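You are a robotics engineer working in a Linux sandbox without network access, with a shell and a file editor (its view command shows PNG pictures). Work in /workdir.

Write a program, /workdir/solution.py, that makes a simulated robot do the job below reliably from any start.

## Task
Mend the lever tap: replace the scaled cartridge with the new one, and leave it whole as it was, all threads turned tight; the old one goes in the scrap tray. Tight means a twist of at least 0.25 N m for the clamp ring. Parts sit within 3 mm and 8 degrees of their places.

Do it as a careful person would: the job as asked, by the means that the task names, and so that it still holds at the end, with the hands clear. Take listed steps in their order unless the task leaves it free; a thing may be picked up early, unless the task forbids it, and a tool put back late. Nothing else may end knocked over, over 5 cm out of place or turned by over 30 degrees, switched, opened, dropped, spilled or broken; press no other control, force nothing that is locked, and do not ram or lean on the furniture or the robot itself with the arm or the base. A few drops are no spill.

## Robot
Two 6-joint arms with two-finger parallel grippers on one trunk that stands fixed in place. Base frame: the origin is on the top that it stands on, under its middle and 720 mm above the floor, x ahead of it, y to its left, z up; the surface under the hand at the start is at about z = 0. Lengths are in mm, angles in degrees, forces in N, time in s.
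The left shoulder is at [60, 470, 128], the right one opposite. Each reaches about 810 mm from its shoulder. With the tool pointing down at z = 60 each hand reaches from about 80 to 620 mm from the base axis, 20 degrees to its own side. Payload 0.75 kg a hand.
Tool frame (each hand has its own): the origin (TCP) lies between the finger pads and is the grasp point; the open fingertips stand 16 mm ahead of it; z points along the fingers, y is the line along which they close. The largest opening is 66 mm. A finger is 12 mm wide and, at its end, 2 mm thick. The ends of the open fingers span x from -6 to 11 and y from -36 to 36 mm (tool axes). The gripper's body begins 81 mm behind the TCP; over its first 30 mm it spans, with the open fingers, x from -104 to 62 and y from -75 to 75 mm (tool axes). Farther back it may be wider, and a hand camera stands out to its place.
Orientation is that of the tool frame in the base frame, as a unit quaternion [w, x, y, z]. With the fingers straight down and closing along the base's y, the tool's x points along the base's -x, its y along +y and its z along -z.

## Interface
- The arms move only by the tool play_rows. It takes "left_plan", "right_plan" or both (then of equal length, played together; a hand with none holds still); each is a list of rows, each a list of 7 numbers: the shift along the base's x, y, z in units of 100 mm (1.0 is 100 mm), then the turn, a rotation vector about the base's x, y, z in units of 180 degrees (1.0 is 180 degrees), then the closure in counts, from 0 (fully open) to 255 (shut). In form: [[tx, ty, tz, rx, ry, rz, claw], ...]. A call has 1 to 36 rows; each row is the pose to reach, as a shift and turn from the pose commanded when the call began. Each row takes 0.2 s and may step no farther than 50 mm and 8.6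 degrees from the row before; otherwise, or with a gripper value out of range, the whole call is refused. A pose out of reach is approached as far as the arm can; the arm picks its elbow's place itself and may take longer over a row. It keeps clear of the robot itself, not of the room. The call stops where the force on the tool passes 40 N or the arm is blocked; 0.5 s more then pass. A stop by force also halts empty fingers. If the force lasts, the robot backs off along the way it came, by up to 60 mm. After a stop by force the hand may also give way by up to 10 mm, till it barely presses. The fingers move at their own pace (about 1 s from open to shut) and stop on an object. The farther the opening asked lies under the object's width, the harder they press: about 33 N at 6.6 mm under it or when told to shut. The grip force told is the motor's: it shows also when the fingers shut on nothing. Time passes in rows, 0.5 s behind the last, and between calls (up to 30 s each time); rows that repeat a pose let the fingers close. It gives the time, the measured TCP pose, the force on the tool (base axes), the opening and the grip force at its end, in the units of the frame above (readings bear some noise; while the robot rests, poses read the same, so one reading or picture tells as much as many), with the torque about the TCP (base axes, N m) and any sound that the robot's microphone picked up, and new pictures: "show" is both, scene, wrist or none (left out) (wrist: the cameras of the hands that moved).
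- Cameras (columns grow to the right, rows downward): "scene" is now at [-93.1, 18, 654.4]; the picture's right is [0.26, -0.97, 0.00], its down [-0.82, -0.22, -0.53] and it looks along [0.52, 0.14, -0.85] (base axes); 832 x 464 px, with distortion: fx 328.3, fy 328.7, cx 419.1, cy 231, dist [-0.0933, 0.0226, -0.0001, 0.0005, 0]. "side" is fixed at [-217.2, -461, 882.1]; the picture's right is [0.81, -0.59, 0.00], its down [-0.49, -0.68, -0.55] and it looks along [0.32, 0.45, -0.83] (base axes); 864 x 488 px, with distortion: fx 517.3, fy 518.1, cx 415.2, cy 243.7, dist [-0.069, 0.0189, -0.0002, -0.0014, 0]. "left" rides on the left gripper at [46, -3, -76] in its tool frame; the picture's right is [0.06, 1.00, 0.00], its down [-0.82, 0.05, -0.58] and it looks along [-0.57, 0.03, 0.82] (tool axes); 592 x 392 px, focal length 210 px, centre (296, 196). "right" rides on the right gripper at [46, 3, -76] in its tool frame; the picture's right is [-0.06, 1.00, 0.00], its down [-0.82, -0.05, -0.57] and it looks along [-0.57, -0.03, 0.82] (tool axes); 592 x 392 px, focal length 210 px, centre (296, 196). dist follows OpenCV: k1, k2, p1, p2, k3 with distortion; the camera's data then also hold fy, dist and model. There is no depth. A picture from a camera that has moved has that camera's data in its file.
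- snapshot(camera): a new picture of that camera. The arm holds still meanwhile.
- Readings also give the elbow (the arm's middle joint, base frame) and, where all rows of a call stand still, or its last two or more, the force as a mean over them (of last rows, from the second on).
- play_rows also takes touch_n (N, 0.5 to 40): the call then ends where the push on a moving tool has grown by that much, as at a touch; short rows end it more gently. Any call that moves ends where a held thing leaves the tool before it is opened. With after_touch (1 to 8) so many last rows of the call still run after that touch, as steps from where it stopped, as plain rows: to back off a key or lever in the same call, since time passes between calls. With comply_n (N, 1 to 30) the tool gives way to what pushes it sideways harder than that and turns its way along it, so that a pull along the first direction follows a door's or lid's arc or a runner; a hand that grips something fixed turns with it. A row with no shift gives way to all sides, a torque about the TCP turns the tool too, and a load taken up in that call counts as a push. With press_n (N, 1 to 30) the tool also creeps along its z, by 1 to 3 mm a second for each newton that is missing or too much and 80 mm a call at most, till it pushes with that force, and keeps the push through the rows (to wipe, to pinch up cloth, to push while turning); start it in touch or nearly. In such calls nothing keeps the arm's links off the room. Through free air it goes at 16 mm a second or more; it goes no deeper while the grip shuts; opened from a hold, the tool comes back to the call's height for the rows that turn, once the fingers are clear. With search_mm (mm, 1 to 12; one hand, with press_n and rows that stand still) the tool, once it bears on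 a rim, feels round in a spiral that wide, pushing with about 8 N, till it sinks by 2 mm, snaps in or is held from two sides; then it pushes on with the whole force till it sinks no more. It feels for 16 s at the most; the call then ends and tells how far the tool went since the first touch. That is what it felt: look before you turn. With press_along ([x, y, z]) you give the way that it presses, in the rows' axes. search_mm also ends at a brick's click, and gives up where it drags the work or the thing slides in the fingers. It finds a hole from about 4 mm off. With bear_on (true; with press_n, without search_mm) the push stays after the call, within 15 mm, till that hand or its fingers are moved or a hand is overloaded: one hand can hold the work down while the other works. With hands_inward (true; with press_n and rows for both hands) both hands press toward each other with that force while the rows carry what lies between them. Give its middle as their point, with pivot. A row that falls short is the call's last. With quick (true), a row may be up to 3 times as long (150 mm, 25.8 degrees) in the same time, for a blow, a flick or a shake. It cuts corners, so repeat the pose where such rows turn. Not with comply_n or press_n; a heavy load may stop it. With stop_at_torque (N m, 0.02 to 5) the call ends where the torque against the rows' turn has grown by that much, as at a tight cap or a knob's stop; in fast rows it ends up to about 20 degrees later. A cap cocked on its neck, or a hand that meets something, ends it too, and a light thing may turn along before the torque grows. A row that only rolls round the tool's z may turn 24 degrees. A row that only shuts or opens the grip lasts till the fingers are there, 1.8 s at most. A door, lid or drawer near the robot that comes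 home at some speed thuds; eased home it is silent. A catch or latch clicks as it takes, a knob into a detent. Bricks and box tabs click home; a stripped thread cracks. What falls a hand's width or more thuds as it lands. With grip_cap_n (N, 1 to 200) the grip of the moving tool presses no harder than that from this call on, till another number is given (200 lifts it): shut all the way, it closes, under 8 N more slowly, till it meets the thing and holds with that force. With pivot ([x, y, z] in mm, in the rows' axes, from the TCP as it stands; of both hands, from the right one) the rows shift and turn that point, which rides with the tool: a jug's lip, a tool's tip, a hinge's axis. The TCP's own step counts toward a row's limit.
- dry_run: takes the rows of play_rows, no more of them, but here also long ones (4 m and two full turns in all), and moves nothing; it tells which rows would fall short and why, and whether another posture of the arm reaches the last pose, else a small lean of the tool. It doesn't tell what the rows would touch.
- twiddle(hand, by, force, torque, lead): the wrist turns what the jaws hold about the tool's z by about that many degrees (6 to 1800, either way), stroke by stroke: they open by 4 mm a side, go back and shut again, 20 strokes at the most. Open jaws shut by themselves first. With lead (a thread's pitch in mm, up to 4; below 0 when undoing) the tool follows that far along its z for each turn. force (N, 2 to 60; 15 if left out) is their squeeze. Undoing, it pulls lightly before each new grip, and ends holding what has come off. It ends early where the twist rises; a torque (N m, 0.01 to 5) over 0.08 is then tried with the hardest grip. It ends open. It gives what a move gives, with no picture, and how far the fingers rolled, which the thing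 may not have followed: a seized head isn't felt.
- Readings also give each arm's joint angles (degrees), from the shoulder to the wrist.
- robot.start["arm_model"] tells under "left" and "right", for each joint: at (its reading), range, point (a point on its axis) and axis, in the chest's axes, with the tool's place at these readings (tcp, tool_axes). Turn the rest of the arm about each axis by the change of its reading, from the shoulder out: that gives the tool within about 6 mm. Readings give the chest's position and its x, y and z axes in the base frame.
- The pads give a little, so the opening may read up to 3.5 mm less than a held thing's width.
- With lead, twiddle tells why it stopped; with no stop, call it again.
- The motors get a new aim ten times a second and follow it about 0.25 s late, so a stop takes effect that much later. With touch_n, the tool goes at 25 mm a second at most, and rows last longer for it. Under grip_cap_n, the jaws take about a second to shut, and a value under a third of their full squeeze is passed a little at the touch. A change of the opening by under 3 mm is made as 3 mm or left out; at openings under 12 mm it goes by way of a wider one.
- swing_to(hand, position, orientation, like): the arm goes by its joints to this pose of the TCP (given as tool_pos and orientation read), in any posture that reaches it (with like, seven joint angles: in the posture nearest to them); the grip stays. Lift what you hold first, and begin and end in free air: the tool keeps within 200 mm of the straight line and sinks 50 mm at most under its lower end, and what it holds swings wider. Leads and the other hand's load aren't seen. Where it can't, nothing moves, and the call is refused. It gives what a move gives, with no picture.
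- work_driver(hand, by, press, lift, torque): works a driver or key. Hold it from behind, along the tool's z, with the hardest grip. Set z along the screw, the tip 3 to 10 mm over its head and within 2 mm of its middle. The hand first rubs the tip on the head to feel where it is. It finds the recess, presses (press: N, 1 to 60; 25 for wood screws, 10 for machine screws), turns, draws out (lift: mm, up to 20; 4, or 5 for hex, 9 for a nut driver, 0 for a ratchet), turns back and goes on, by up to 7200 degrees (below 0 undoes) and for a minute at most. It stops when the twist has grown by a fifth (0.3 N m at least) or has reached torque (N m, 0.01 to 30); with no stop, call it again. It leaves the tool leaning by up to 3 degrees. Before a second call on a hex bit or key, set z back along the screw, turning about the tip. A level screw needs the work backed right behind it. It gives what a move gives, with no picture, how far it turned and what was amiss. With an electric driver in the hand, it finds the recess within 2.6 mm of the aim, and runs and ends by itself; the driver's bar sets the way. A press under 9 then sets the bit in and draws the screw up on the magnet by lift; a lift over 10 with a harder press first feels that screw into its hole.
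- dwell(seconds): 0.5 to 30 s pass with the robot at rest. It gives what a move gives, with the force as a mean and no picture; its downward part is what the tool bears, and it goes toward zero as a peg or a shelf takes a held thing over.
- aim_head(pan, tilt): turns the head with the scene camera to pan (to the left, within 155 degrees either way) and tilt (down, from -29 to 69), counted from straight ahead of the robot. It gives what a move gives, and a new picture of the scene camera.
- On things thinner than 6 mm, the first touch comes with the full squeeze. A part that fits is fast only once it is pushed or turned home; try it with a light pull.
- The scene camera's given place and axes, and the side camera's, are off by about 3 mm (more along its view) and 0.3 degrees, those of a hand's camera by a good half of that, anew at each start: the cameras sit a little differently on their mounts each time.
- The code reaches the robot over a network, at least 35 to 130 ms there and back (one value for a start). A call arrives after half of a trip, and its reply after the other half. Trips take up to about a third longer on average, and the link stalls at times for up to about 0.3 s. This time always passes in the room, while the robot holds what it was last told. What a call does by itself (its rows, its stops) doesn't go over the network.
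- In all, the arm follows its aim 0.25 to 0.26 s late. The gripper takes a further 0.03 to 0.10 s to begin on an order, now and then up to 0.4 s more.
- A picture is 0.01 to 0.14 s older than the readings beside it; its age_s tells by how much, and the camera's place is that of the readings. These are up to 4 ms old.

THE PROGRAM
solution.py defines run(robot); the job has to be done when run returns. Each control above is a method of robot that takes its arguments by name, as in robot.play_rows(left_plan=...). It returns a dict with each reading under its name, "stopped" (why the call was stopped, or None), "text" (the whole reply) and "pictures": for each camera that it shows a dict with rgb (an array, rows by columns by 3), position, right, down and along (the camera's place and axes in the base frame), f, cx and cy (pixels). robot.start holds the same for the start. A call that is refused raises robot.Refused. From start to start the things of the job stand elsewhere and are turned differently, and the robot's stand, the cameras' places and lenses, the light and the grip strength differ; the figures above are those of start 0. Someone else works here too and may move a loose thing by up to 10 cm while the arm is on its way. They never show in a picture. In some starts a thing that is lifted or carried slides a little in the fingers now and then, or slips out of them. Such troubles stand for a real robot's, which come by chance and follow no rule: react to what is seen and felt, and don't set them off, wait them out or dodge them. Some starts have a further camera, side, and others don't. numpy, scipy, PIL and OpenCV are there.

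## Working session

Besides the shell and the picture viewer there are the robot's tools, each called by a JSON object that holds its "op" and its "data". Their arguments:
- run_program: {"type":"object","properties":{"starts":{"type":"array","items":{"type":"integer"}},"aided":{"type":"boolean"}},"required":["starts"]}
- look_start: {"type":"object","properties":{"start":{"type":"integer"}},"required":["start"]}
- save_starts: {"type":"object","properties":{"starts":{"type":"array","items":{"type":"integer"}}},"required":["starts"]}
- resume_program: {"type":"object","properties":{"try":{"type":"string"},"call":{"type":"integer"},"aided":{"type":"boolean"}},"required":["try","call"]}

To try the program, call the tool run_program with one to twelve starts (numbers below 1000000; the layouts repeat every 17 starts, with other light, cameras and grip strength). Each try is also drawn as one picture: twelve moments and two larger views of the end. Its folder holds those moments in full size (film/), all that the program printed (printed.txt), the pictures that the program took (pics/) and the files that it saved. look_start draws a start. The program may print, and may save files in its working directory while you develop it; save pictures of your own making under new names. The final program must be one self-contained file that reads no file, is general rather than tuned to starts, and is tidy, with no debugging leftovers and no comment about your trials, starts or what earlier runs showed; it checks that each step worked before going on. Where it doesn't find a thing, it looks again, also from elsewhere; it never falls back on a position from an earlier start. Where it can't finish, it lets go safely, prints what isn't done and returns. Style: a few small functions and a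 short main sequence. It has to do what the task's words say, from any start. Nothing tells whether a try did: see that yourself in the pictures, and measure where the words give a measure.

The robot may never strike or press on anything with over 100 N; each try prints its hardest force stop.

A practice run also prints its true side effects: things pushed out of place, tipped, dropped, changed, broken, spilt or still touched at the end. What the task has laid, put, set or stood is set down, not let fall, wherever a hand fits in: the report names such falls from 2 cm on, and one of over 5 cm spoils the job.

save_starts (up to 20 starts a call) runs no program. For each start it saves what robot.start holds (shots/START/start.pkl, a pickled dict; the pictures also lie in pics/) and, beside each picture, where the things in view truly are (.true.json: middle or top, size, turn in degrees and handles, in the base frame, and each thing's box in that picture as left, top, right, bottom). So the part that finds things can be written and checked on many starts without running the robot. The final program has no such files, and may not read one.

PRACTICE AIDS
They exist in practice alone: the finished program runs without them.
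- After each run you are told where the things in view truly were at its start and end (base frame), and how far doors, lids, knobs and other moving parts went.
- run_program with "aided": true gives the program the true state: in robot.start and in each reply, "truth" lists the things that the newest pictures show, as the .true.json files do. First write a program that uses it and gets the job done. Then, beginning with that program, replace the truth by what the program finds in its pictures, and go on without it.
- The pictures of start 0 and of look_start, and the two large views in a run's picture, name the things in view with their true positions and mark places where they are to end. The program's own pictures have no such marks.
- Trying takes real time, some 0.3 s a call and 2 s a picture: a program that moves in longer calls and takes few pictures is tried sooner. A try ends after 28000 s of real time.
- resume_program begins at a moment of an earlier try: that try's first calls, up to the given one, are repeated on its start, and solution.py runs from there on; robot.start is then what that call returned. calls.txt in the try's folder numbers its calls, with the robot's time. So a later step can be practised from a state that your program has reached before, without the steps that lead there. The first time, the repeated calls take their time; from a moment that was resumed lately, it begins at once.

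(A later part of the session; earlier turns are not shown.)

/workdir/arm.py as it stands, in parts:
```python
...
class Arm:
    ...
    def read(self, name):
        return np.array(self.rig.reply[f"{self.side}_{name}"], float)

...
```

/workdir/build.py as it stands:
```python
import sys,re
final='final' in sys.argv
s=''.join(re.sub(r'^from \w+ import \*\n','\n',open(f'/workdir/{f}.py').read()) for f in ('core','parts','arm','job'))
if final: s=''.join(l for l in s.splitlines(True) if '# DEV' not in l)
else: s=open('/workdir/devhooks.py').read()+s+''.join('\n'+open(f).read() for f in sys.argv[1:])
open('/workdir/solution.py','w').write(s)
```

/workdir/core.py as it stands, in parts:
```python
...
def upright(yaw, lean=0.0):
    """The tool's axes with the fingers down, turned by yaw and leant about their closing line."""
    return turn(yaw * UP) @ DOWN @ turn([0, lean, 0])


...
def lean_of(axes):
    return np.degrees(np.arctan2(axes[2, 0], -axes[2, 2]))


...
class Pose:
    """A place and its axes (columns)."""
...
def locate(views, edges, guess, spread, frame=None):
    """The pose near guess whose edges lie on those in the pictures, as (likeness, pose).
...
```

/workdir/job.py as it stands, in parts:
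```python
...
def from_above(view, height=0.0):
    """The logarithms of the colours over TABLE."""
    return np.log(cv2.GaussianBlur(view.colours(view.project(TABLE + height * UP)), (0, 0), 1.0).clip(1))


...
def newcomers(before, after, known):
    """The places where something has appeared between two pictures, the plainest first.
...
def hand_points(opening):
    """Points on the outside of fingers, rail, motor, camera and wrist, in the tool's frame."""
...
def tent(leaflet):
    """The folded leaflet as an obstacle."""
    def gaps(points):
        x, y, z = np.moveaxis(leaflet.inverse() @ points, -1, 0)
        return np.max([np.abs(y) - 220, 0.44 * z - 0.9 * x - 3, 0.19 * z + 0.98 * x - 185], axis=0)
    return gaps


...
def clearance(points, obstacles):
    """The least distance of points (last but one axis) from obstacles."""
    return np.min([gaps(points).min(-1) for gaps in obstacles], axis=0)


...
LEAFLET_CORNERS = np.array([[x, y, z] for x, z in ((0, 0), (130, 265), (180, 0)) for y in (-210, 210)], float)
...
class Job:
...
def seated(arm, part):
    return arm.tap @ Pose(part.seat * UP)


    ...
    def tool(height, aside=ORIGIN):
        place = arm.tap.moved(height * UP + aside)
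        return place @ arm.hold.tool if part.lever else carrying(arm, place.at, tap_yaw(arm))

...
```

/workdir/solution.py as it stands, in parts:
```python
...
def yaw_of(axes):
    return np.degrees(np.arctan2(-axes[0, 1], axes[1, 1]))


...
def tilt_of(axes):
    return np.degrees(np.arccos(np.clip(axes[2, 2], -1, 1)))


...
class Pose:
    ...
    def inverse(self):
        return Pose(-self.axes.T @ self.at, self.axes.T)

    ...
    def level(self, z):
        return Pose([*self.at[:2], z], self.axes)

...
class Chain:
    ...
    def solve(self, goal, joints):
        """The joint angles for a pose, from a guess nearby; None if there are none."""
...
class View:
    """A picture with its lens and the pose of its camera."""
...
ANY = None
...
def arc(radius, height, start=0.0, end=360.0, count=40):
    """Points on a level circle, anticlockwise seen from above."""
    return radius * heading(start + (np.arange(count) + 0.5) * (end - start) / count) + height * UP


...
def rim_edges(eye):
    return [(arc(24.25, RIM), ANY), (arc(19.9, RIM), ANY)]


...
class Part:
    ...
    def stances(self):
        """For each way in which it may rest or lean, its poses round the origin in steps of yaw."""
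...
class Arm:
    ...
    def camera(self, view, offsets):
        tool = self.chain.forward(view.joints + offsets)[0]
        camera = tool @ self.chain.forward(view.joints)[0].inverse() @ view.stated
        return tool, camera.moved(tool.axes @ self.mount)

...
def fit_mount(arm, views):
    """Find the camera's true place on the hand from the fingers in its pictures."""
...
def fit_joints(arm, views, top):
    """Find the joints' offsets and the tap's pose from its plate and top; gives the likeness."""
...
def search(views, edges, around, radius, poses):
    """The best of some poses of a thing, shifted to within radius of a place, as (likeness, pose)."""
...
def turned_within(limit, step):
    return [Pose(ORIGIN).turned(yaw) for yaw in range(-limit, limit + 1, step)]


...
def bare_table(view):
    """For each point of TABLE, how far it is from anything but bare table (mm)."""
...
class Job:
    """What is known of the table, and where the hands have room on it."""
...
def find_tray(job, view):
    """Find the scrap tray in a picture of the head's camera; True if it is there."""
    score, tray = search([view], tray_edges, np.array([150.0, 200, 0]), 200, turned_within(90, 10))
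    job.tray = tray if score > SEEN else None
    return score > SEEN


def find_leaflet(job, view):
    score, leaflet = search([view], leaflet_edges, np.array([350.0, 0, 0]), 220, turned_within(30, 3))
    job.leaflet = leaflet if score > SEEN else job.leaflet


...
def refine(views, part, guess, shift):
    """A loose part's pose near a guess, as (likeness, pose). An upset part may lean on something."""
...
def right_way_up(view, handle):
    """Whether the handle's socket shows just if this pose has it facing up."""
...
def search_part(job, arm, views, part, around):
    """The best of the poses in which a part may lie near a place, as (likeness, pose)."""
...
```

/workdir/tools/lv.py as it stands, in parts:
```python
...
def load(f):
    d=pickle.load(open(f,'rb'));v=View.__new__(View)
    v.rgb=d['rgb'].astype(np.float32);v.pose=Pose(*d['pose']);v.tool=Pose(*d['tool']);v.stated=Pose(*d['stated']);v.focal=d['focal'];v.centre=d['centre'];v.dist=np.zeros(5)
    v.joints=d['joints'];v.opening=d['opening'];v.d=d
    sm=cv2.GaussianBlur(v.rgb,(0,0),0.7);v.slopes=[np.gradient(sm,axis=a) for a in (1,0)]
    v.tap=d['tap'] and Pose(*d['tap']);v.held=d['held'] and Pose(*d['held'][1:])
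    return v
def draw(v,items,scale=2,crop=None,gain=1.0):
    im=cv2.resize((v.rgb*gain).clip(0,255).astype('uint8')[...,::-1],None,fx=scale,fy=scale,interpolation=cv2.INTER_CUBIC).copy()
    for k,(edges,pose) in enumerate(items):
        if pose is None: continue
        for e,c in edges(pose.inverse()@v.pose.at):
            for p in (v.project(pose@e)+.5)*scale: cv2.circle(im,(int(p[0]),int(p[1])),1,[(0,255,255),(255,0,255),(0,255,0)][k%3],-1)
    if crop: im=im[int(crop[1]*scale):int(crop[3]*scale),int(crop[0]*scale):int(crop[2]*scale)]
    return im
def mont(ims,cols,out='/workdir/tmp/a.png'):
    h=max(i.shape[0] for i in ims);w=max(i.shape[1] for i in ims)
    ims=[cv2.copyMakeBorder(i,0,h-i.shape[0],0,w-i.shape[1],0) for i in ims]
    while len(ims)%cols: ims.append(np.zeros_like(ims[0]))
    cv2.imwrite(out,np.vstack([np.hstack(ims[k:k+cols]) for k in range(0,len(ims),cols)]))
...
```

```bash
cd /workdir; cat tools/lv.py; cat runs/038_start80/pics/428_right.json; echo; cat runs/038_start80/pics/005_scene.json
```

```text
import sys,pickle;sys.path.insert(0,'/workdir')
from solution import *
def load(f):
    d=pickle.load(open(f,'rb'));v=View.__new__(View)
    v.rgb=d['rgb'].astype(np.float32);v.pose=Pose(*d['pose']);v.tool=Pose(*d['tool']);v.stated=Pose(*d['stated']);v.focal=d['focal'];v.centre=d['centre'];v.dist=np.zeros(5)
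    v.joints=d['joints'];v.opening=d['opening'];v.d=d
    sm=cv2.GaussianBlur(v.rgb,(0,0),0.7);v.slopes=[np.gradient(sm,axis=a) for a in (1,0)]
    v.tap=d['tap'] and Pose(*d['tap']);v.held=d['held'] and Pose(*d['held'][1:])
    return v
def draw(v,items,scale=2,crop=None,gain=1.0):
    im=cv2.resize((v.rgb*gain).clip(0,255).astype('uint8')[...,::-1],None,fx=scale,fy=scale,interpolation=cv2.INTER_CUBIC).copy()
    for k,(edges,pose) in enumerate(items):
        if pose is None: continue
        for e,c in edges(pose.inverse()@v.pose.at):
            for p in (v.project(pose@e)+.5)*scale: cv2.circle(im,(int(p[0]),int(p[1])),1,[(0,255,255),(255,0,255),(0,255,0)][k%3],-1)
    if crop: im=im[int(crop[1]*scale):int(crop[3]*scale),int(crop[0]*scale):int(crop[2]*scale)]
    return im
def mont(ims,cols,out='/workdir/tmp/a.png'):
    h=max(i.shape[0] for i in ims);w=max(i.shape[1] for i in ims)
    ims=[cv2.copyMakeBorder(i,0,h-i.shape[0],0,w-i.shape[1],0) for i in ims]
    while len(ims)%cols: ims.append(np.zeros_like(ims[0]))
    cv2.imwrite(out,np.vstack([np.hstack(ims[k:k+cols]) for k in range(0,len(ims),cols)]))
PAL=[(200,0,0),(0,150,0),(0,0,220),(0,160,200),(180,0,180),(160,160,0),(0,0,0),(120,120,255),(120,200,120),(255,140,100),(100,100,100),(0,80,130)]
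def scat(x,y,c=None,xl=None,yl=None,title='',S=300):
    x,y=np.array(x),np.array(y);xl=xl or tuple(np.percentile(x,[.3,99.7]));yl=yl or tuple(np.percentile(y,[.3,99.7]))
    im=np.full((S,S,3),255,'uint8');px=lambda a:int((a-xl[0])/(xl[1]-xl[0])*(S-1));py=lambda a:int((yl[1]-a)/(yl[1]-yl[0])*(S-1))
    cv2.line(im,(px(0),0),(px(0),S),(200,200,200));cv2.line(im,(0,py(0)),(S,py(0)),(200,200,200));cv2.rectangle(im,(0,0),(S-1,S-1),(0,0,0))
    for k in range(len(x)): cv2.circle(im,(px(x[k]),py(y[k])),1,PAL[int(c[k])%12] if c is not None else PAL[0],-1)
    cv2.putText(im,'%s x%.2f..%.2f y%.2f..%.2f'%(title,*xl,*yl),(3,12),0,.38,(0,0,0));return im
{"position": [161.6, -348.3, 206.6], "right": [-0.9992, 0.0302, -0.0273], "down": [0.0102, 0.8355, 0.5495], "along": [0.0394, 0.5488, -0.835], "f": 209.7, "cx": 296.0, "cy": 196.0, "age_s": 0.114}
{"position": [-100.6, 0.1, 645.0], "right": [0.0012, -1.0, 0.0], "down": [-0.9137, -0.0011, -0.4064], "along": [0.4064, 0.0005, -0.9137], "f": 415.8, "cx": 419.1, "cy": 231.0, "fy": 416.4, "dist": [-0.0933, 0.0226, -0.0001, 0.0005, 0], "model": "radial", "age_s": 0.136}
```

```bash
cd /workdir; python3 build.py; cat > tools/rep.py <<'EOF'
# offline replay of a final-build run from its pictures
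from lv import *
import solution as S, json, glob
S.keep=lambda *a:None
def quiet(): S.note=lambda *a:None
S.note=lambda *a:print('   ',*map(S._f,a))
def pic(d,name):
    p=json.load(open(f'{d}/pics/{name}.json'));p['rgb']=cv2.imread(f'{d}/pics/{name}.png')[...,::-1];return p
def setup(run,start,sides=('right','left')):
    d=f'/workdir/runs/{run}_start{start}';s0=pickle.load(open(f'/workdir/shots/{start}/start.pkl','rb'))
    class R:
        start=s0
        class Refused(Exception): pass
        def dry_run(self,**k): return {'text':''}
    job=Job(R());job.d=d
    names=sorted((f.split('/')[-1][:-4] for f in glob.glob(d+'/pics/*.png')),key=lambda n:int(n.split('_')[0]))
    names=[n for n in names if not n.startswith('000')];job.names=names
    view=View(pic(d,[n for n in names if 'scene' in n][0]))
    _,tap=search([view],tap_edges,np.array([200.,0,0]),175,turned_within(30,6));find_tray(job,view);find_leaflet(job,view)
    job.left.tap=job.right.tap=tap.level(0);job.overview,job.bare=view,bare_table(view)
    for arm in (job.left,job.right):
        arm.cam=arm.pose().inverse()@View(s0['pictures'][arm.side]).pose
    for side in sides:
        arm=getattr(job,side);views=[hand(job,n) for n in names if side in n][:4] if 0 else [hand(job,n) for n in [n for n in names if side in n][:4]]
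        fit_mount(arm,views);fit_joints(arm,views,[(arc(19.4,147.5,-60,240),ANY)] if side=='right' else rim_edges(None))
    return job
def hand(job,name,opening=66.):
    arm=getattr(job,name.split('_')[1]);v=View(pic(job.d,name))
    v.joints,v.stated,v.opening=arm.chain.solve(v.pose@arm.cam.inverse(),arm.home_joints),v.pose,opening
    v.tool,v.pose=arm.camera(v,arm.offsets);return v
EOF
cd tools; cat > t80.py <<'EOF'
from rep import *
import time
job=setup('038',80);pickle.dump((job.right.offsets,job.right.mount),open('/workdir/tmp/c80.pkl','wb'))
h=job.handle;h.upset=True;h.on_tap=True
ims=[]
for arm,names,around in ((job.right,['428_right','431_right'],[132,-255,0]),(job.left,['511_left','513_left'],[150,290,0])):
    views=[hand(job,n) for n in names];t=time.time()
    for poses in h.stances():
        _,pose=search(views,h.edges,np.array(around,float),36,poses)
        s,pose=refine(views,h,pose,2)
        print('%.2f'%s,pose.at.round(),'yaw %.0f tilt %.0f'%(yaw_of(pose.axes),tilt_of(pose.axes)),right_way_up(views[0],pose),right_way_up(views[1],pose))
    print(time.time()-t)
    s,pose=search_part(job,arm,views,h,np.array(around,float));print('=>',s,pose.at,tilt_of(pose.axes))
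    ims+=[draw(v,[(h.edges,pose)],1.3) for v in views]
mont(ims,2)
EOF
python3 t80.py
```

```text
    tray 0.90 [184.0 292.1 -0.7] 0.18
    leaflet 0.92 [347.3 -35.2 0.4] -16.81
    cal right [-3.7 -0.5 1.9] [-0.6 -0.2 -0.3 2.5 -0.2 0.7] [170.6 32.7 0.0] [[0.63, 0.74], [0.61, 0.82], [0.56, 0.67], [0.65, 0.65]]
    cal left [0.1 0.3 1.1] [-1.0 0.7 -0.8 3.2 -0.3 -3.3] [174.2 23.4 0.0] [[0.74, 0.79], [0.76, 0.75], [0.74, 0.58], [0.7, 0.58]]
0.37 [ 131. -237.   30.] yaw 15 tilt 152 False False
0.30 [ 143. -234.   29.] yaw 34 tilt 120 True True
0.31 [ 145. -229.   20.] yaw 33 tilt 90 True True
0.39 [ 134. -239.   18.] yaw 13 tilt 61 True True
0.52 [ 132. -233.    4.] yaw 12 tilt 21 True True
0.69 [ 124. -234.   -0.] yaw 12 tilt 0 True True
0.65 [ 122. -234.    0.] yaw 11 tilt 6 True True
0.32 [ 119. -245.   18.] yaw 19 tilt 61 True True
0.22 [  93. -241.   21.] yaw 29 tilt 90 True True
0.25 [ 125. -237.   26.] yaw 97 tilt 109 True True
0.42 [ 124. -234.   26.] yaw 20 tilt 165 False False
0.63 [ 124. -235.   26.] yaw 10 tilt 172 False False
27.668299913406372
=> 0.6868589868795402 [ 123.5 -233.8   -0.1] 0.00018160710723578056
0.51 [159. 327.  28.] yaw 2 tilt 150 False False
0.36 [173. 326.  29.] yaw -4 tilt 120 True True
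0.48 [161. 325.  19.] yaw 3 tilt 86 True True
0.46 [169. 329.  27.] yaw -2 tilt 92 True True
0.45 [172. 325.  19.] yaw -6 tilt 57 True True
0.51 [159. 330.  -2.] yaw -11 tilt 0 True True
0.42 [138. 328.   4.] yaw -8 tilt 43 True True
0.31 [168. 263.  18.] yaw 176 tilt 61 True True
0.50 [142. 328.  23.] yaw -9 tilt 90 True True
0.45 [144. 329.  24.] yaw -9 tilt 93 True True
0.43 [144. 327.  29.] yaw -6 tilt 150 False False
0.46 [160. 328.  22.] yaw 1 tilt 149 False False
31.673794984817505
=> 0.5074215464759865 [160.2 327.1  25.6] 89.99971279852524
```

```bash
cd /workdir/tools; cat > t80b.py <<'EOF'
from rep import *
job=setup('038',80,('right',));arm=job.right
job.old.pose=Pose([188,290,4])
view=View(pic(job.d,'424_scene'))
known=[o.pose@o.hull for o in job.parts if o.pose]+[seated(arm,o)@o.hull for o in job.parts]
known+=[np.vstack([arc(80,z)+s.shoulder for z in (-128,100)]) for s in (job.left,job.right)]+[job.leaflet@LEAFLET_CORNERS]
n=newcomers(job.overview,view,known);print(n)
h=job.handle;h.upset=True
views=[hand(job,k) for k in ('428_right','431_right')]
s,pose=search_part(job,arm,views,h,n[0]);print(s,pose.at,tilt_of(pose.axes))
a,b=from_above(view,15).clip(3),from_above(job.overview,15).clip(3)
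ch=a-b;ch=np.linalg.norm(ch-np.median(ch,axis=(0,1)),axis=-1).clip(0,.6)
im=np.vstack([np.exp(b)[::-1,::-1,::-1],np.exp(a)[::-1,::-1,::-1],np.repeat(ch[::-1,::-1,None]*420,3,2)]).clip(0,255).astype('uint8')
cv2.imwrite('/workdir/tmp/a.png',cv2.resize(im,None,fx=1.6,fy=1.6))
EOF
python3 t80b.py
```

```text
    tray 0.90 [184.0 292.1 -0.7] 0.18
    leaflet 0.92 [347.3 -35.2 0.4] -16.81
    cal right [-3.7 -0.5 1.9] [-0.6 -0.2 -0.3 2.5 -0.2 0.7] [170.6 32.7 0.0] [[0.63, 0.74], [0.61, 0.82], [0.56, 0.67], [0.65, 0.65]]
[[ 142. -302.    0.]
 [  44.  -36.    0.]
 [ 228.  286.    0.]
 [ 198.  344.    0.]
 [ 156.  308.    0.]
 [ 284.   10.    0.]]
0.36044401837293855 [ 132.9 -304.6   21.1] 90.00000474118083
```

View /workdir/tmp/a.png

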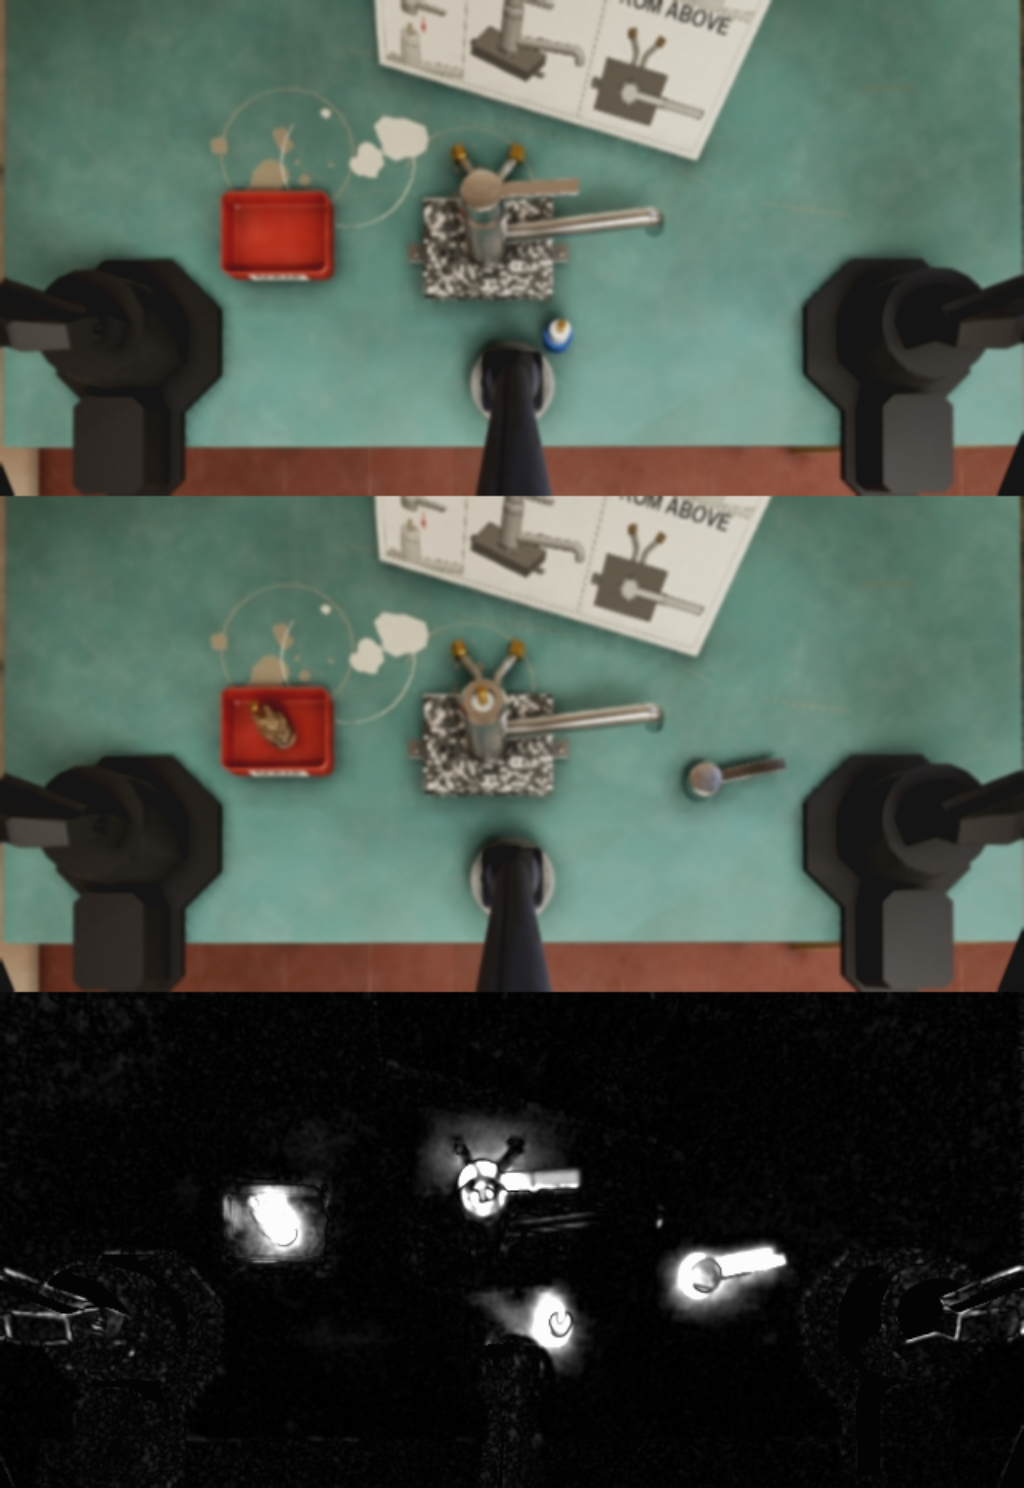

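```bash
cd /workdir; python3 - <<'EOF'
import glob,re,numpy as np,collections
R=collections.defaultdict(list)
for f in sorted(glob.glob('runs/03[1-7]_*/log.txt')):
    L=open(f).read().splitlines()
    for i,l in enumerate(L):
        m=re.match(r'#\d+ sight (\D+) ([\d.]+) \[(.*)\] (\S+) (\S+)',l)
        if not m: continue
        t=re.match(r'#\d+ +truth \[(.*)\] tilt (\S+) (.*)',L[i+1]) if i+1<len(L) else None
        if not t: continue
        at=np.array(m[3].split(),float);c=np.array(eval(t[1]));tilt=float(m[5]);tt=float(t[2])
        near=np.hypot(*(at-c)[:2])<(60 if m[1]=='handle' else 50)
        ok=near and abs(tilt-tt)<15
        R[m[1],'ok' if ok else 'near' if near else 'false'].append((float(m[2]),tt,f[5:16],l.split()[0]))
for k in sorted(R):
    v=sorted(R[k]);print(k,len(v),[ (s,int(t)) for s,t,_,_ in (v[:12] if k[1]=='ok' else v[-8:])])
EOF
grep -h "close " runs/03[1-7]_*/log.txt | awk '{for(i=3;i<=NF;i++) if($i ~ /^[-0-9]/){print $3, $i; break}}' | sort | awk '$2<0.56' | tr '\n' ';'
```

```text
('clamp ring', 'ok') 11 [(0.57, 96), (0.89, 0), (0.9, 0), (0.9, 0), (0.91, 0), (0.92, 0), (0.92, 0), (0.93, 0), (0.93, 0), (0.94, 0), (0.96, 0)]
('dome cover', 'false') 19 [(0.4, 90), (0.42, 90), (0.42, 90), (0.43, 90), (0.45, 90), (0.46, 180), (0.47, 90), (0.49, 90)]
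('dome cover', 'near') 3 [(0.23, 180), (0.34, 180), (0.45, 180)]
('dome cover', 'ok') 25 [(0.56, 90), (0.6, 90), (0.61, 90), (0.63, 180), (0.64, 180), (0.64, 180), (0.65, 180), (0.67, 90), (0.67, 180), (0.67, 180), (0.69, 180), (0.71, 0)]
('handle', 'false') 14 [(0.38, 0), (0.39, 0), (0.4, 0), (0.4, 0), (0.41, 0), (0.44, 0), (0.45, 0), (0.46, 0)]
('handle', 'near') 2 [(0.41, 0), (0.45, 177)]
('handle', 'ok') 96 [(0.39, 0), (0.44, 0), (0.44, 0), (0.51, 0), (0.53, 0), (0.54, 0), (0.54, 0), (0.54, 0), (0.55, 0), (0.55, 0), (0.55, 0), (0.56, 0)]
('new cartridge', 'false') 120 [(0.37, 90), (0.37, 90), (0.38, 0), (0.38, 0), (0.38, 90), (0.39, 90), (0.4, 90), (0.41, 90)]
('new cartridge', 'near') 1 [(0.24, 0)]
('new cartridge', 'ok') 28 [(0.58, 0), (0.64, 90), (0.66, 90), (0.7, 90), (0.7, 90), (0.71, 90), (0.71, 90), (0.73, 90), (0.73, 90), (0.74, 90), (0.75, 90), (0.78, 0)]
('old cartridge', 'ok') 12 [(0.58, 0), (0.6, 0), (0.63, 0), (0.63, 0), (0.63, 0), (0.64, 90), (0.66, 73), (0.67, 90), (0.68, 0), (0.69, 0), (0.7, 0), (0.72, 0)]
clamp 0.02;clamp 0.07;dome 0.02;dome 0.04;dome 0.05;dome 0.54;handle 0.01;handle 0.03;handle 0.03;handle 0.04;handle 0.50;handle 0.51;handle 0.51;handle 0.51;handle 0.53;handle 0.53;
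```

```bash
cd /workdir; grep -H -A1 -E "sight (handle|dome cover|clamp ring|new cartridge|old cartridge) 0\.(39|4[0-9]|5[0-2]) " runs/03[1-7]_*/log.txt | grep -v "^--" | cut -c6-130 | sed 's/\/log.txt//' | head -90
```

```text
031_start1:#154 sight dome cover 0.39 [221.5 -508.3 -1.4] -0.96 0.00
031_start1-#156 leaflet 0.94 [319.4 -136.2 0.6] -20.40
031_start3:#263 sight handle 0.51 [109.3 -238.2 -0.1] 29.80 0.00
031_start3-#263    truth [129.0, -272.0, 16.0] tilt 0 seen
032_start1:#117 sight dome cover 0.39 [212.6 -7.7 25.4] -87.29 90.00
032_start1-#117    truth [266.0, -583.0, 10.0] tilt 180 NOT SEEN
032_start1:#129 sight dome cover 0.46 [115.1 -169.4 15.9] -178.88 90.03
032_start1-#129    truth [266.0, -583.0, 10.0] tilt 180 seen
032_start6:#165 sight dome cover 0.45 [333.0 -446.1 0.4] 1.15 0.00
032_start6-#165    truth [319.0, -442.0, 10.0] tilt 180 NOT SEEN
032_start6:#184 sight dome cover 0.40 [258.5 17.3 29.3] -177.91 78.34
032_start6-#191 sight dome cover 0.35 [268.1 -22.1 23.4] 100.81 90.00
032_start6:#197 sight dome cover 0.44 [174.7 -165.8 25.0] 170.26 76.70
032_start6-#203 sight dome cover 0.36 [170.5 -177.3 17.0] 179.02 76.48
034_start12:#62 sight handle 0.41 [151.3 -108.6 29.7] -175.51 96.98
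034_start12-#62    truth [310.0, -98.0, 16.0] tilt 0 NOT SEEN
034_start12:#68 sight handle 0.44 [149.4 -140.7 19.8] -170.03 90.00
034_start12-#68    truth [310.0, -98.0, 16.0] tilt 0 NOT SEEN
034_start12:#89 sight handle 0.39 [323.0 -56.8 0.3] -141.38 0.00
034_start12-#89    truth [310.0, -98.0, 16.0] tilt 0 NOT SEEN
034_start12:#94 sight handle 0.40 [249.9 65.5 -0.5] -160.15 0.00
034_start12-#94    truth [310.0, -98.0, 16.0] tilt 0 NOT SEEN
034_start12:#117 sight handle 0.44 [319.8 -61.3 -0.7] 39.70 0.00
034_start12-#117    truth [310.0, -98.0, 16.0] tilt 0 NOT SEEN
034_start12:#123 sight handle 0.39 [218.6 81.5 19.5] -116.92 0.00
034_start12-#123    truth [310.0, -98.0, 16.0] tilt 0 NOT SEEN
034_start12:#127 sight handle 0.45 [165.2 -13.4 22.0] 1.43 0.00
034_start12-#127    truth [310.0, -98.0, 16.0] tilt 0 NOT SEEN
034_start12:#130 sight handle 0.46 [195.3 -75.5 0.3] -10.48 0.00
034_start12-#130    truth [310.0, -98.0, 16.0] tilt 0 NOT SEEN
034_start12:#142 sight handle 0.44 [319.5 -60.4 0.8] 32.89 0.00
034_start12-#142    truth [310.0, -98.0, 16.0] tilt 0 NOT SEEN
034_start12:#145 sight handle 0.40 [305.4 37.0 -0.1] -87.20 0.00
034_start12-#145    truth [310.0, -98.0, 16.0] tilt 0 NOT SEEN
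034_start8:#92 sight dome cover 0.40 [244.7 13.1 25.9] -121.79 90.00
034_start8-#92    truth [-912.0, 1016.0, -695.0] tilt 90 NOT SEEN
034_start8:#106 sight dome cover 0.39 [121.7 -118.8 25.4] 175.83 83.47
034_start8-#106    truth [-912.0, 1016.0, -695.0] tilt 90 NOT SEEN
034_start8:#113 sight dome cover 0.45 [111.0 -116.2 18.3] -179.06 90.00
034_start8-#113    truth [-912.0, 1016.0, -695.0] tilt 90 seen
034_start8:#123 sight dome cover 0.42 [50.0 -2.8 23.9] -7.39 90.00
034_start8-#123    truth [-912.0, 1016.0, -695.0] tilt 90 NOT SEEN
034_start8:#133 sight dome cover 0.42 [214.9 32.7 25.0] -92.61 90.00
034_start8-#133    truth [-912.0, 1016.0, -695.0] tilt 90 NOT SEEN
034_start8:#152 sight dome cover 0.49 [228.4 27.8 11.0] -121.60 64.29
034_start8-#152    truth [-912.0, 1016.0, -695.0] tilt 90 seen
034_start8:#180 sight dome cover 0.43 [142.4 -167.1 23.0] -179.12 90.00
034_start8-#180    truth [-912.0, 1016.0, -695.0] tilt 90 NOT SEEN
034_start8:#197 sight dome cover 0.47 [225.1 32.7 17.6] -110.98 68.57
034_start8-#197    truth [-912.0, 1016.0, -695.0] tilt 90 seen
035_start10:#50 sight handle 0.41 [215.7 -99.6 43.8] -175.48 105.36
035_start10-#50    truth [173.0, -107.0, 139.0] tilt 0 NOT SEEN
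035_start12:#101 sight handle 0.45 [266.1 -371.5 16.5] -22.81 61.17
035_start12-#101    truth [217.0, -394.0, 13.0] tilt 177 NOT SEEN
035_start12:#454 sight new cartridge 0.39 [159.9 338.7 -0.3] -1.33 18.06
035_start12-#454    truth [33.0, -84.0, -702.0] tilt 90 NOT SEEN
035_start12:#585 sight new cartridge 0.41 [155.0 339.0 -0.2] -1.97 10.18
035_start12-#585    truth [33.0, -84.0, -702.0] tilt 90 NOT SEEN
035_start12:#801 sight new cartridge 0.40 [155.0 339.1 0.5] -1.38 10.06
035_start12-#801    truth [33.0, -84.0, -702.0] tilt 90 NOT SEEN
036_start63:#358 sight dome cover 0.48 [179.2 -366.5 1.2] 0.39 0.00
036_start63-#360 leaflet 0.95 [350.6 -34.5 -0.2] -17.20
```

```bash
cd /workdir/tools; cat > t73.py <<'EOF'
from rep import *
job=setup('038',73,('right',));arm=job.right
for n in job.names:
    if 'scene' in n:
        s,p=locate([View(pic(job.d,n))],leaflet_edges,job.leaflet,[4,4,.5,.01,.01,2]);print(n,'%.2f'%s,p.at,yaw_of(p.axes))
    elif 'right' in n:
        v=hand(job,n);s,p=locate([v],leaflet_edges,job.leaflet,[4,4,.5,.01,.01,2])
        print(n,v.tool.at,'yaw %.0f lean %.0f'%(yaw_of(v.tool.axes),lean_of(v.tool.axes)),'room %.0f'%clearance(v.tool@hand_points(66),[tent(job.leaflet)]))
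EOF
python3 t73.py
```

```text
    tray 0.91 [185.9 190.1 -0.5] 2.37
    leaflet 0.91 [332.2 -147.4 -0.5] -18.01
    cal right [-1.8 -0.2 -0.5] [-1.7 0.5 -0.6 4.0 1.7 -0.1] [169.8 -65.4 0.0] [[0.68, 0.8], [0.57, 0.84], [0.62, 0.66], [0.76, 0.56]]
005_scene 0.91 [ 332.6 -146.4   -0.9] -18.11021623425973
008_right [170.5 -69.8 220.4] yaw -1 lean 5 room 184
010_right [169.7 -70.6 195.4] yaw -1 lean 4 room 175
012_right [167.8 -70.5 193.5] yaw 43 lean 3 room 193
015_right [168.8 -70.1 221.2] yaw 80 lean 1 room 203
018_right [170.2 -60.9 180.9] yaw 90 lean -0 room 191
027_scene 0.66 [ 334.5 -146.5   -0.7] -19.3098581332592
037_right [ 277.6 -508.9   67.8] yaw 89 lean 0 room 34
042_right [171.9 -61.1 166.4] yaw 90 lean 0 room 183
053_scene 0.67 [ 334.9 -146.8   -0.7] -19.231755658924854
061_right [ 390.5 -534.7   52.4] yaw 90 lean -1 room 24
065_right [172.4 -64.8 168. ] yaw 90 lean -0 room 183
130_scene 0.70 [ 332.3 -147.    -0.8] -18.138237717929524
138_right [ 431.  -594.8   52.4] yaw 90 lean 0 room 68
176_right [  32.  -225.6  122.3] yaw 90 lean 0 room 237
179_right [  31.2 -229.1  103.3] yaw 90 lean -0 room 229
185_right [171.8 -62.1 174. ] yaw 90 lean 0 room 187
212_right [171.9 -62.2 169.6] yaw 90 lean -0 room 185
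217_right [ 434.8 -598.5  125.1] yaw 90 lean -0 room 78
221_right [ 434.8 -597.7   46.6] yaw 90 lean -0 room 70
230_right [170.8 -64.6 182.5] yaw 90 lean -0 room 190
302_right [172.1 -66.  167.1] yaw 90 lean 0 room 182
307_right [ 390.3 -536.3  128. ] yaw 90 lean -0 room 25
311_right [ 389.1 -536.2   48.5] yaw 90 lean 0 room 26
318_right [172.8 -63.  172.8] yaw 90 lean -0 room 185
335_right [171.3 -61.4 168.5] yaw 91 lean 0 room 185
348_right [171.5 -61.8 167. ] yaw 91 lean 0 room 184
353_right [ 281.1 -511.7  121.5] yaw 87 lean -0 room 36
357_right [ 278.5 -510.3   60. ] yaw 88 lean 0 room 35
365_right [171.6 -62.1 173.1] yaw 90 lean 0 room 187
386_right [172.2 -60.1 181.4] yaw 90 lean -0 room 190
401_right [171.4 -61.1 180.2] yaw 91 lean 0 room 190
```

View /workdir/runs/038_start73/film.png

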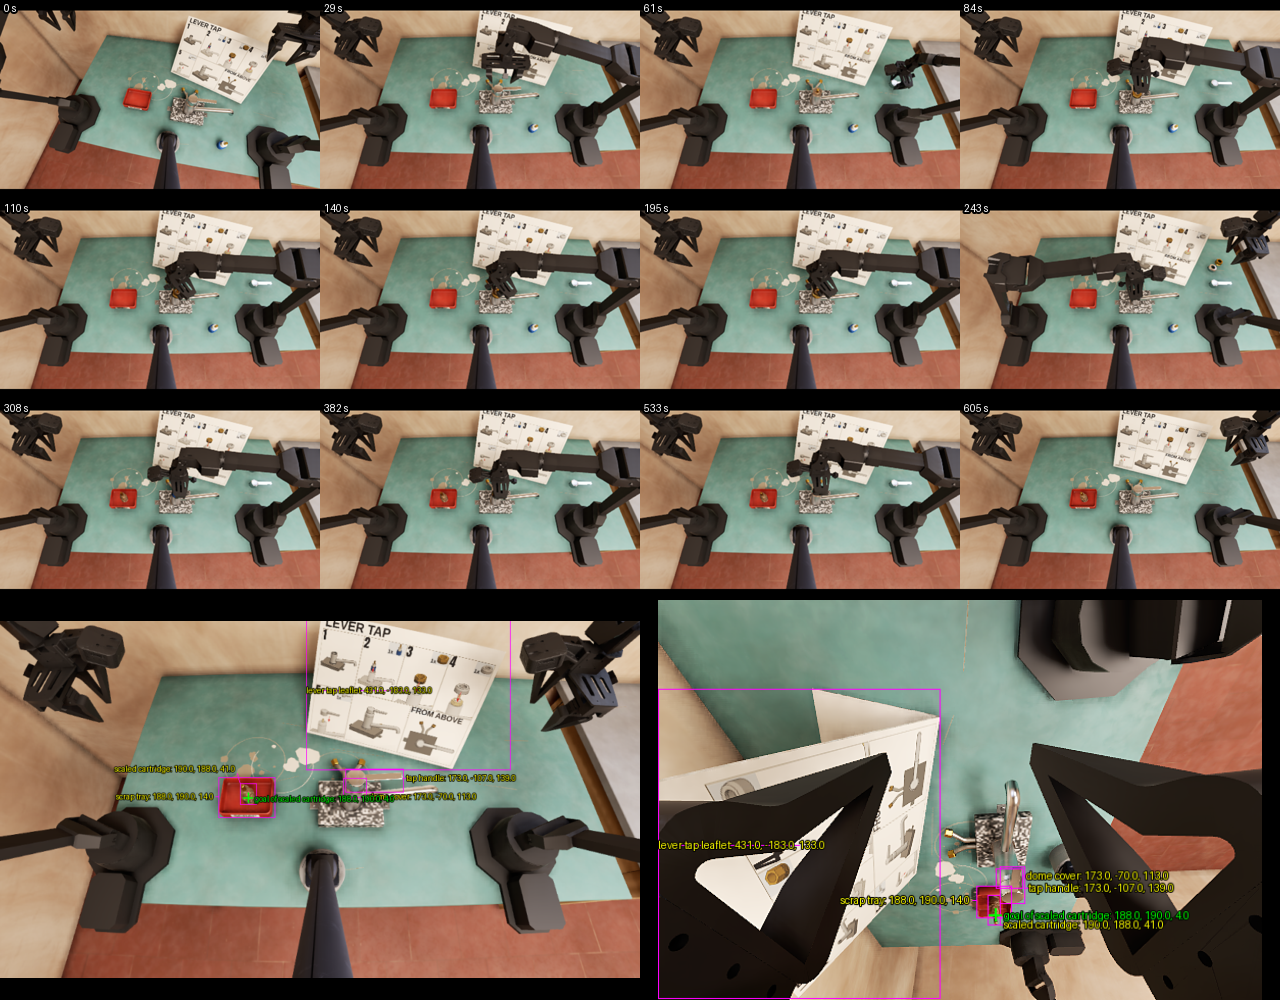

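```bash
cd /workdir/tools; cat > t73b.py <<'EOF'
from rep import *
job=setup('038',73,('right',));arm=job.right
for goal in ([277,-509],[390,-535],[431,-595]):
    a,b=Pose([172,-61,195],upright(90)),Pose([*goal,195],upright(90))
    print(goal,'least room to the leaflet on the way',min(clearance(Pose(p,a.axes)@hand_points(45),[tent(job.leaflet)]) for p in np.linspace(a.at,b.at,40)))
b=from_above(job.overview)
im=np.vstack([np.exp(b)[::-1,::-1,::-1],np.repeat(job.bare[::-1,::-1,None]*4,3,2)]).clip(0,255).astype('uint8')
cv2.imwrite('/workdir/tmp/a.png',cv2.resize(im,None,fx=1.6,fy=1.6))
EOF
python3 t73b.py; grep -h "parking" ../runs/03[67]_*/log.txt | awk '{print}' | sed 's/^#[0-9]* parking //' | cut -c1-60 | sort | awk '{printf "%s | ", $0; if(NR%2==0) print ""}'
```

```text
    tray 0.91 [185.9 190.1 -0.5] 2.37
    leaflet 0.91 [332.2 -147.4 -0.5] -18.01
    cal right [-1.8 -0.2 -0.5] [-1.7 0.5 -0.6 4.0 1.7 -0.1] [169.8 -65.4 0.0] [[0.68, 0.8], [0.57, 0.84], [0.62, 0.66], [0.76, 0.56]]
[277, -509] least room to the leaflet on the way 31.316996532284236
[390, -535] least room to the leaflet on the way -7.1220017930505435
[431, -595] least room to the leaflet on the way -11.695521825853717
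clamp ring [-28.0 -290.0 25.8] 90.00 0.00 1 16.94 again 90.0 | clamp ring [-56.0 -304.0 28.1] 90.00 0.00 1 17.28 again 90.0 | 
clamp ring [0.0 -276.0 28.0] 90.00 0.00 1 16.94 again 90.00  | clamp ring [196.0 -276.0 26.7] 90.00 0.00 1 17.72 again 90.0 | 
clamp ring [210.0 -318.0 28.7] 90.00 0.00 1 17.82 again 90.0 | clamp ring [252.0 -360.0 23.7] 90.00 0.00 1 16.01 again 90.0 | 
clamp ring [252.0 -360.0 25.8] 90.00 0.00 1 16.93 again 90.0 | clamp ring [266.0 -430.0 26.4] 90.00 0.00 1 14.47 again 90.0 | 
clamp ring [280.0 -472.0 27.5] 90.00 0.00 1 15.36 again 90.0 | clamp ring [280.0 -486.0 25.9] 90.00 0.00 1 15.08 again 90.0 | 
clamp ring [308.0 -332.0 27.1] 90.00 0.00 1 17.30 again 90.0 | clamp ring [322.0 -304.0 25.4] 90.00 0.00 1 16.25 again 90.0 | 
clamp ring [322.0 -304.0 26.7] 90.00 0.00 1 16.22 again 90.0 | clamp ring [336.0 -304.0 26.2] 90.00 0.00 1 16.14 again 90.0 | 
clamp ring [336.0 -318.0 23.5] 90.00 0.00 1 15.70 again 90.0 | clamp ring [350.0 -332.0 26.1] 90.00 0.00 1 16.80 again 90.0 | 
clamp ring [350.0 -444.0 26.5] 90.00 0.00 1 14.78 again 90.0 | clamp ring [378.0 -640.0 23.9] 90.00 0.00 1 11.88 again 90.0 | 
clamp ring [42.0 -150.0 26.7] 90.00 0.00 1 15.29 again 90.00 | dome cover [-0.0 -160.0 18.5] 90.00 -0.00 1 16.14 again 90.0 | 
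dome cover [-0.0 -174.0 18.5] 90.00 -0.00 1 16.57 again 90.0 | dome cover [-14.0 -230.0 18.5] 90.00 0.00 1 17.64 again 90.0 | 
dome cover [-28.0 -230.0 18.5] 90.00 -0.00 1 18.49 again 90. | dome cover [-42.0 -272.0 18.5] 90.00 -0.00 1 17.00 again 90. | 
dome cover [-56.0 -258.0 18.5] 90.00 -0.00 1 17.14 again 90. | dome cover [-56.0 -258.0 18.5] 90.00 -0.00 1 17.20 again 90. | 
dome cover [14.0 -272.0 18.5] 90.00 -0.00 1 17.78 again 90.0 | dome cover [182.0 -300.0 18.5] 90.00 -0.00 1 17.28 again 90. | 
dome cover [252.0 -314.0 18.5] 90.00 -0.00 1 17.82 again 90. | dome cover [28.0 -230.0 18.5] 90.00 -0.00 1 18.15 again 90.0 | 
dome cover [28.0 -244.0 18.5] 90.00 -0.00 1 18.54 again 90.0 | dome cover [280.0 -146.0 18.5] 90.00 0.00 1 20.01 again 90.0 | 
dome cover [280.0 -496.0 18.5] 90.00 -0.00 1 15.13 again 90. | dome cover [322.0 -244.0 18.5] 90.00 -0.00 1 18.66 again 90. | 
dome cover [350.0 -244.0 18.5] 90.00 -0.00 1 16.88 again 90. | dome cover [392.0 -552.0 18.5] 90.00 -0.00 1 13.33 again 90. | 
dome cover [42.0 -230.0 18.5] 90.00 -0.00 1 18.87 again 90.0 | dome cover [84.0 -230.0 18.5] 90.00 -0.00 1 18.40 again 90.0 | 
handle [-28.0 -230.0 18.0] 89.39 0.00 1 18.40 again 90.00 0. | handle [-41.9 -230.0 18.0] 88.68 0.00 1 19.10 again 90.00 -0 | 
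handle [-41.9 -230.0 18.0] 89.10 0.00 1 19.06 again 90.00 0. | handle [-46.6 -186.5 17.5] 130.00 20.00 1 14.86 again 90.00  | 
handle [0.2 -217.0 23.1] 90.19 13.38 1 16.80 again 90.00 -0. | handle [14.1 -202.0 18.0] 88.91 0.00 1 17.67 again 90.00 0.0 | 
handle [223.9 -300.0 18.0] 91.11 0.00 1 17.15 again 90.00 0. | handle [224.1 -216.0 18.0] 89.18 0.00 1 18.55 again 90.00 0. | 
handle [224.1 -216.0 18.0] 89.27 0.00 1 18.58 again 90.00 -0 | handle [224.1 -244.0 18.0] 88.72 0.00 1 18.03 again 90.00 0. | 
handle [238.0 -216.0 18.0] 89.50 -0.00 1 18.50 again 90.00 - | handle [238.1 -216.0 18.0] 89.12 0.00 1 18.48 again 90.00 0. | 
handle [252.1 -132.0 18.0] 89.20 0.00 1 19.80 again 90.00 -0 | handle [252.1 -188.0 18.0] 89.06 0.00 1 19.61 again 90.00 0. | 
handle [252.1 -314.0 18.0] 88.96 0.00 1 17.66 again 90.00 0. | handle [252.1 -370.0 18.0] 89.15 -0.00 1 16.64 again 90.00 - | 
handle [280.1 -510.0 18.0] 88.89 0.00 1 14.78 again 90.00 0. | handle [294.1 -202.0 18.0] 88.98 -0.00 1 19.40 again 90.00 - | 
handle [336.1 -160.0 18.0] 89.22 0.00 1 19.56 again 90.00 -0 | handle [51.4 -200.5 17.5] 130.00 20.00 1 16.36 again 90.00 - | 
handle [56.1 -202.0 18.0] 89.09 0.00 1 17.97 again 90.00 0.0 | handle [70.1 -202.0 18.0] 88.73 -0.00 1 17.36 again 90.00 -0 | 
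new cartridge [-0.0 -282.8 52.0] 90.00 20.00 1 15.08 again 9 | old cartridge [63.3 221.3 49.1] -135.00 40.00 1 13.18 again  | 
```

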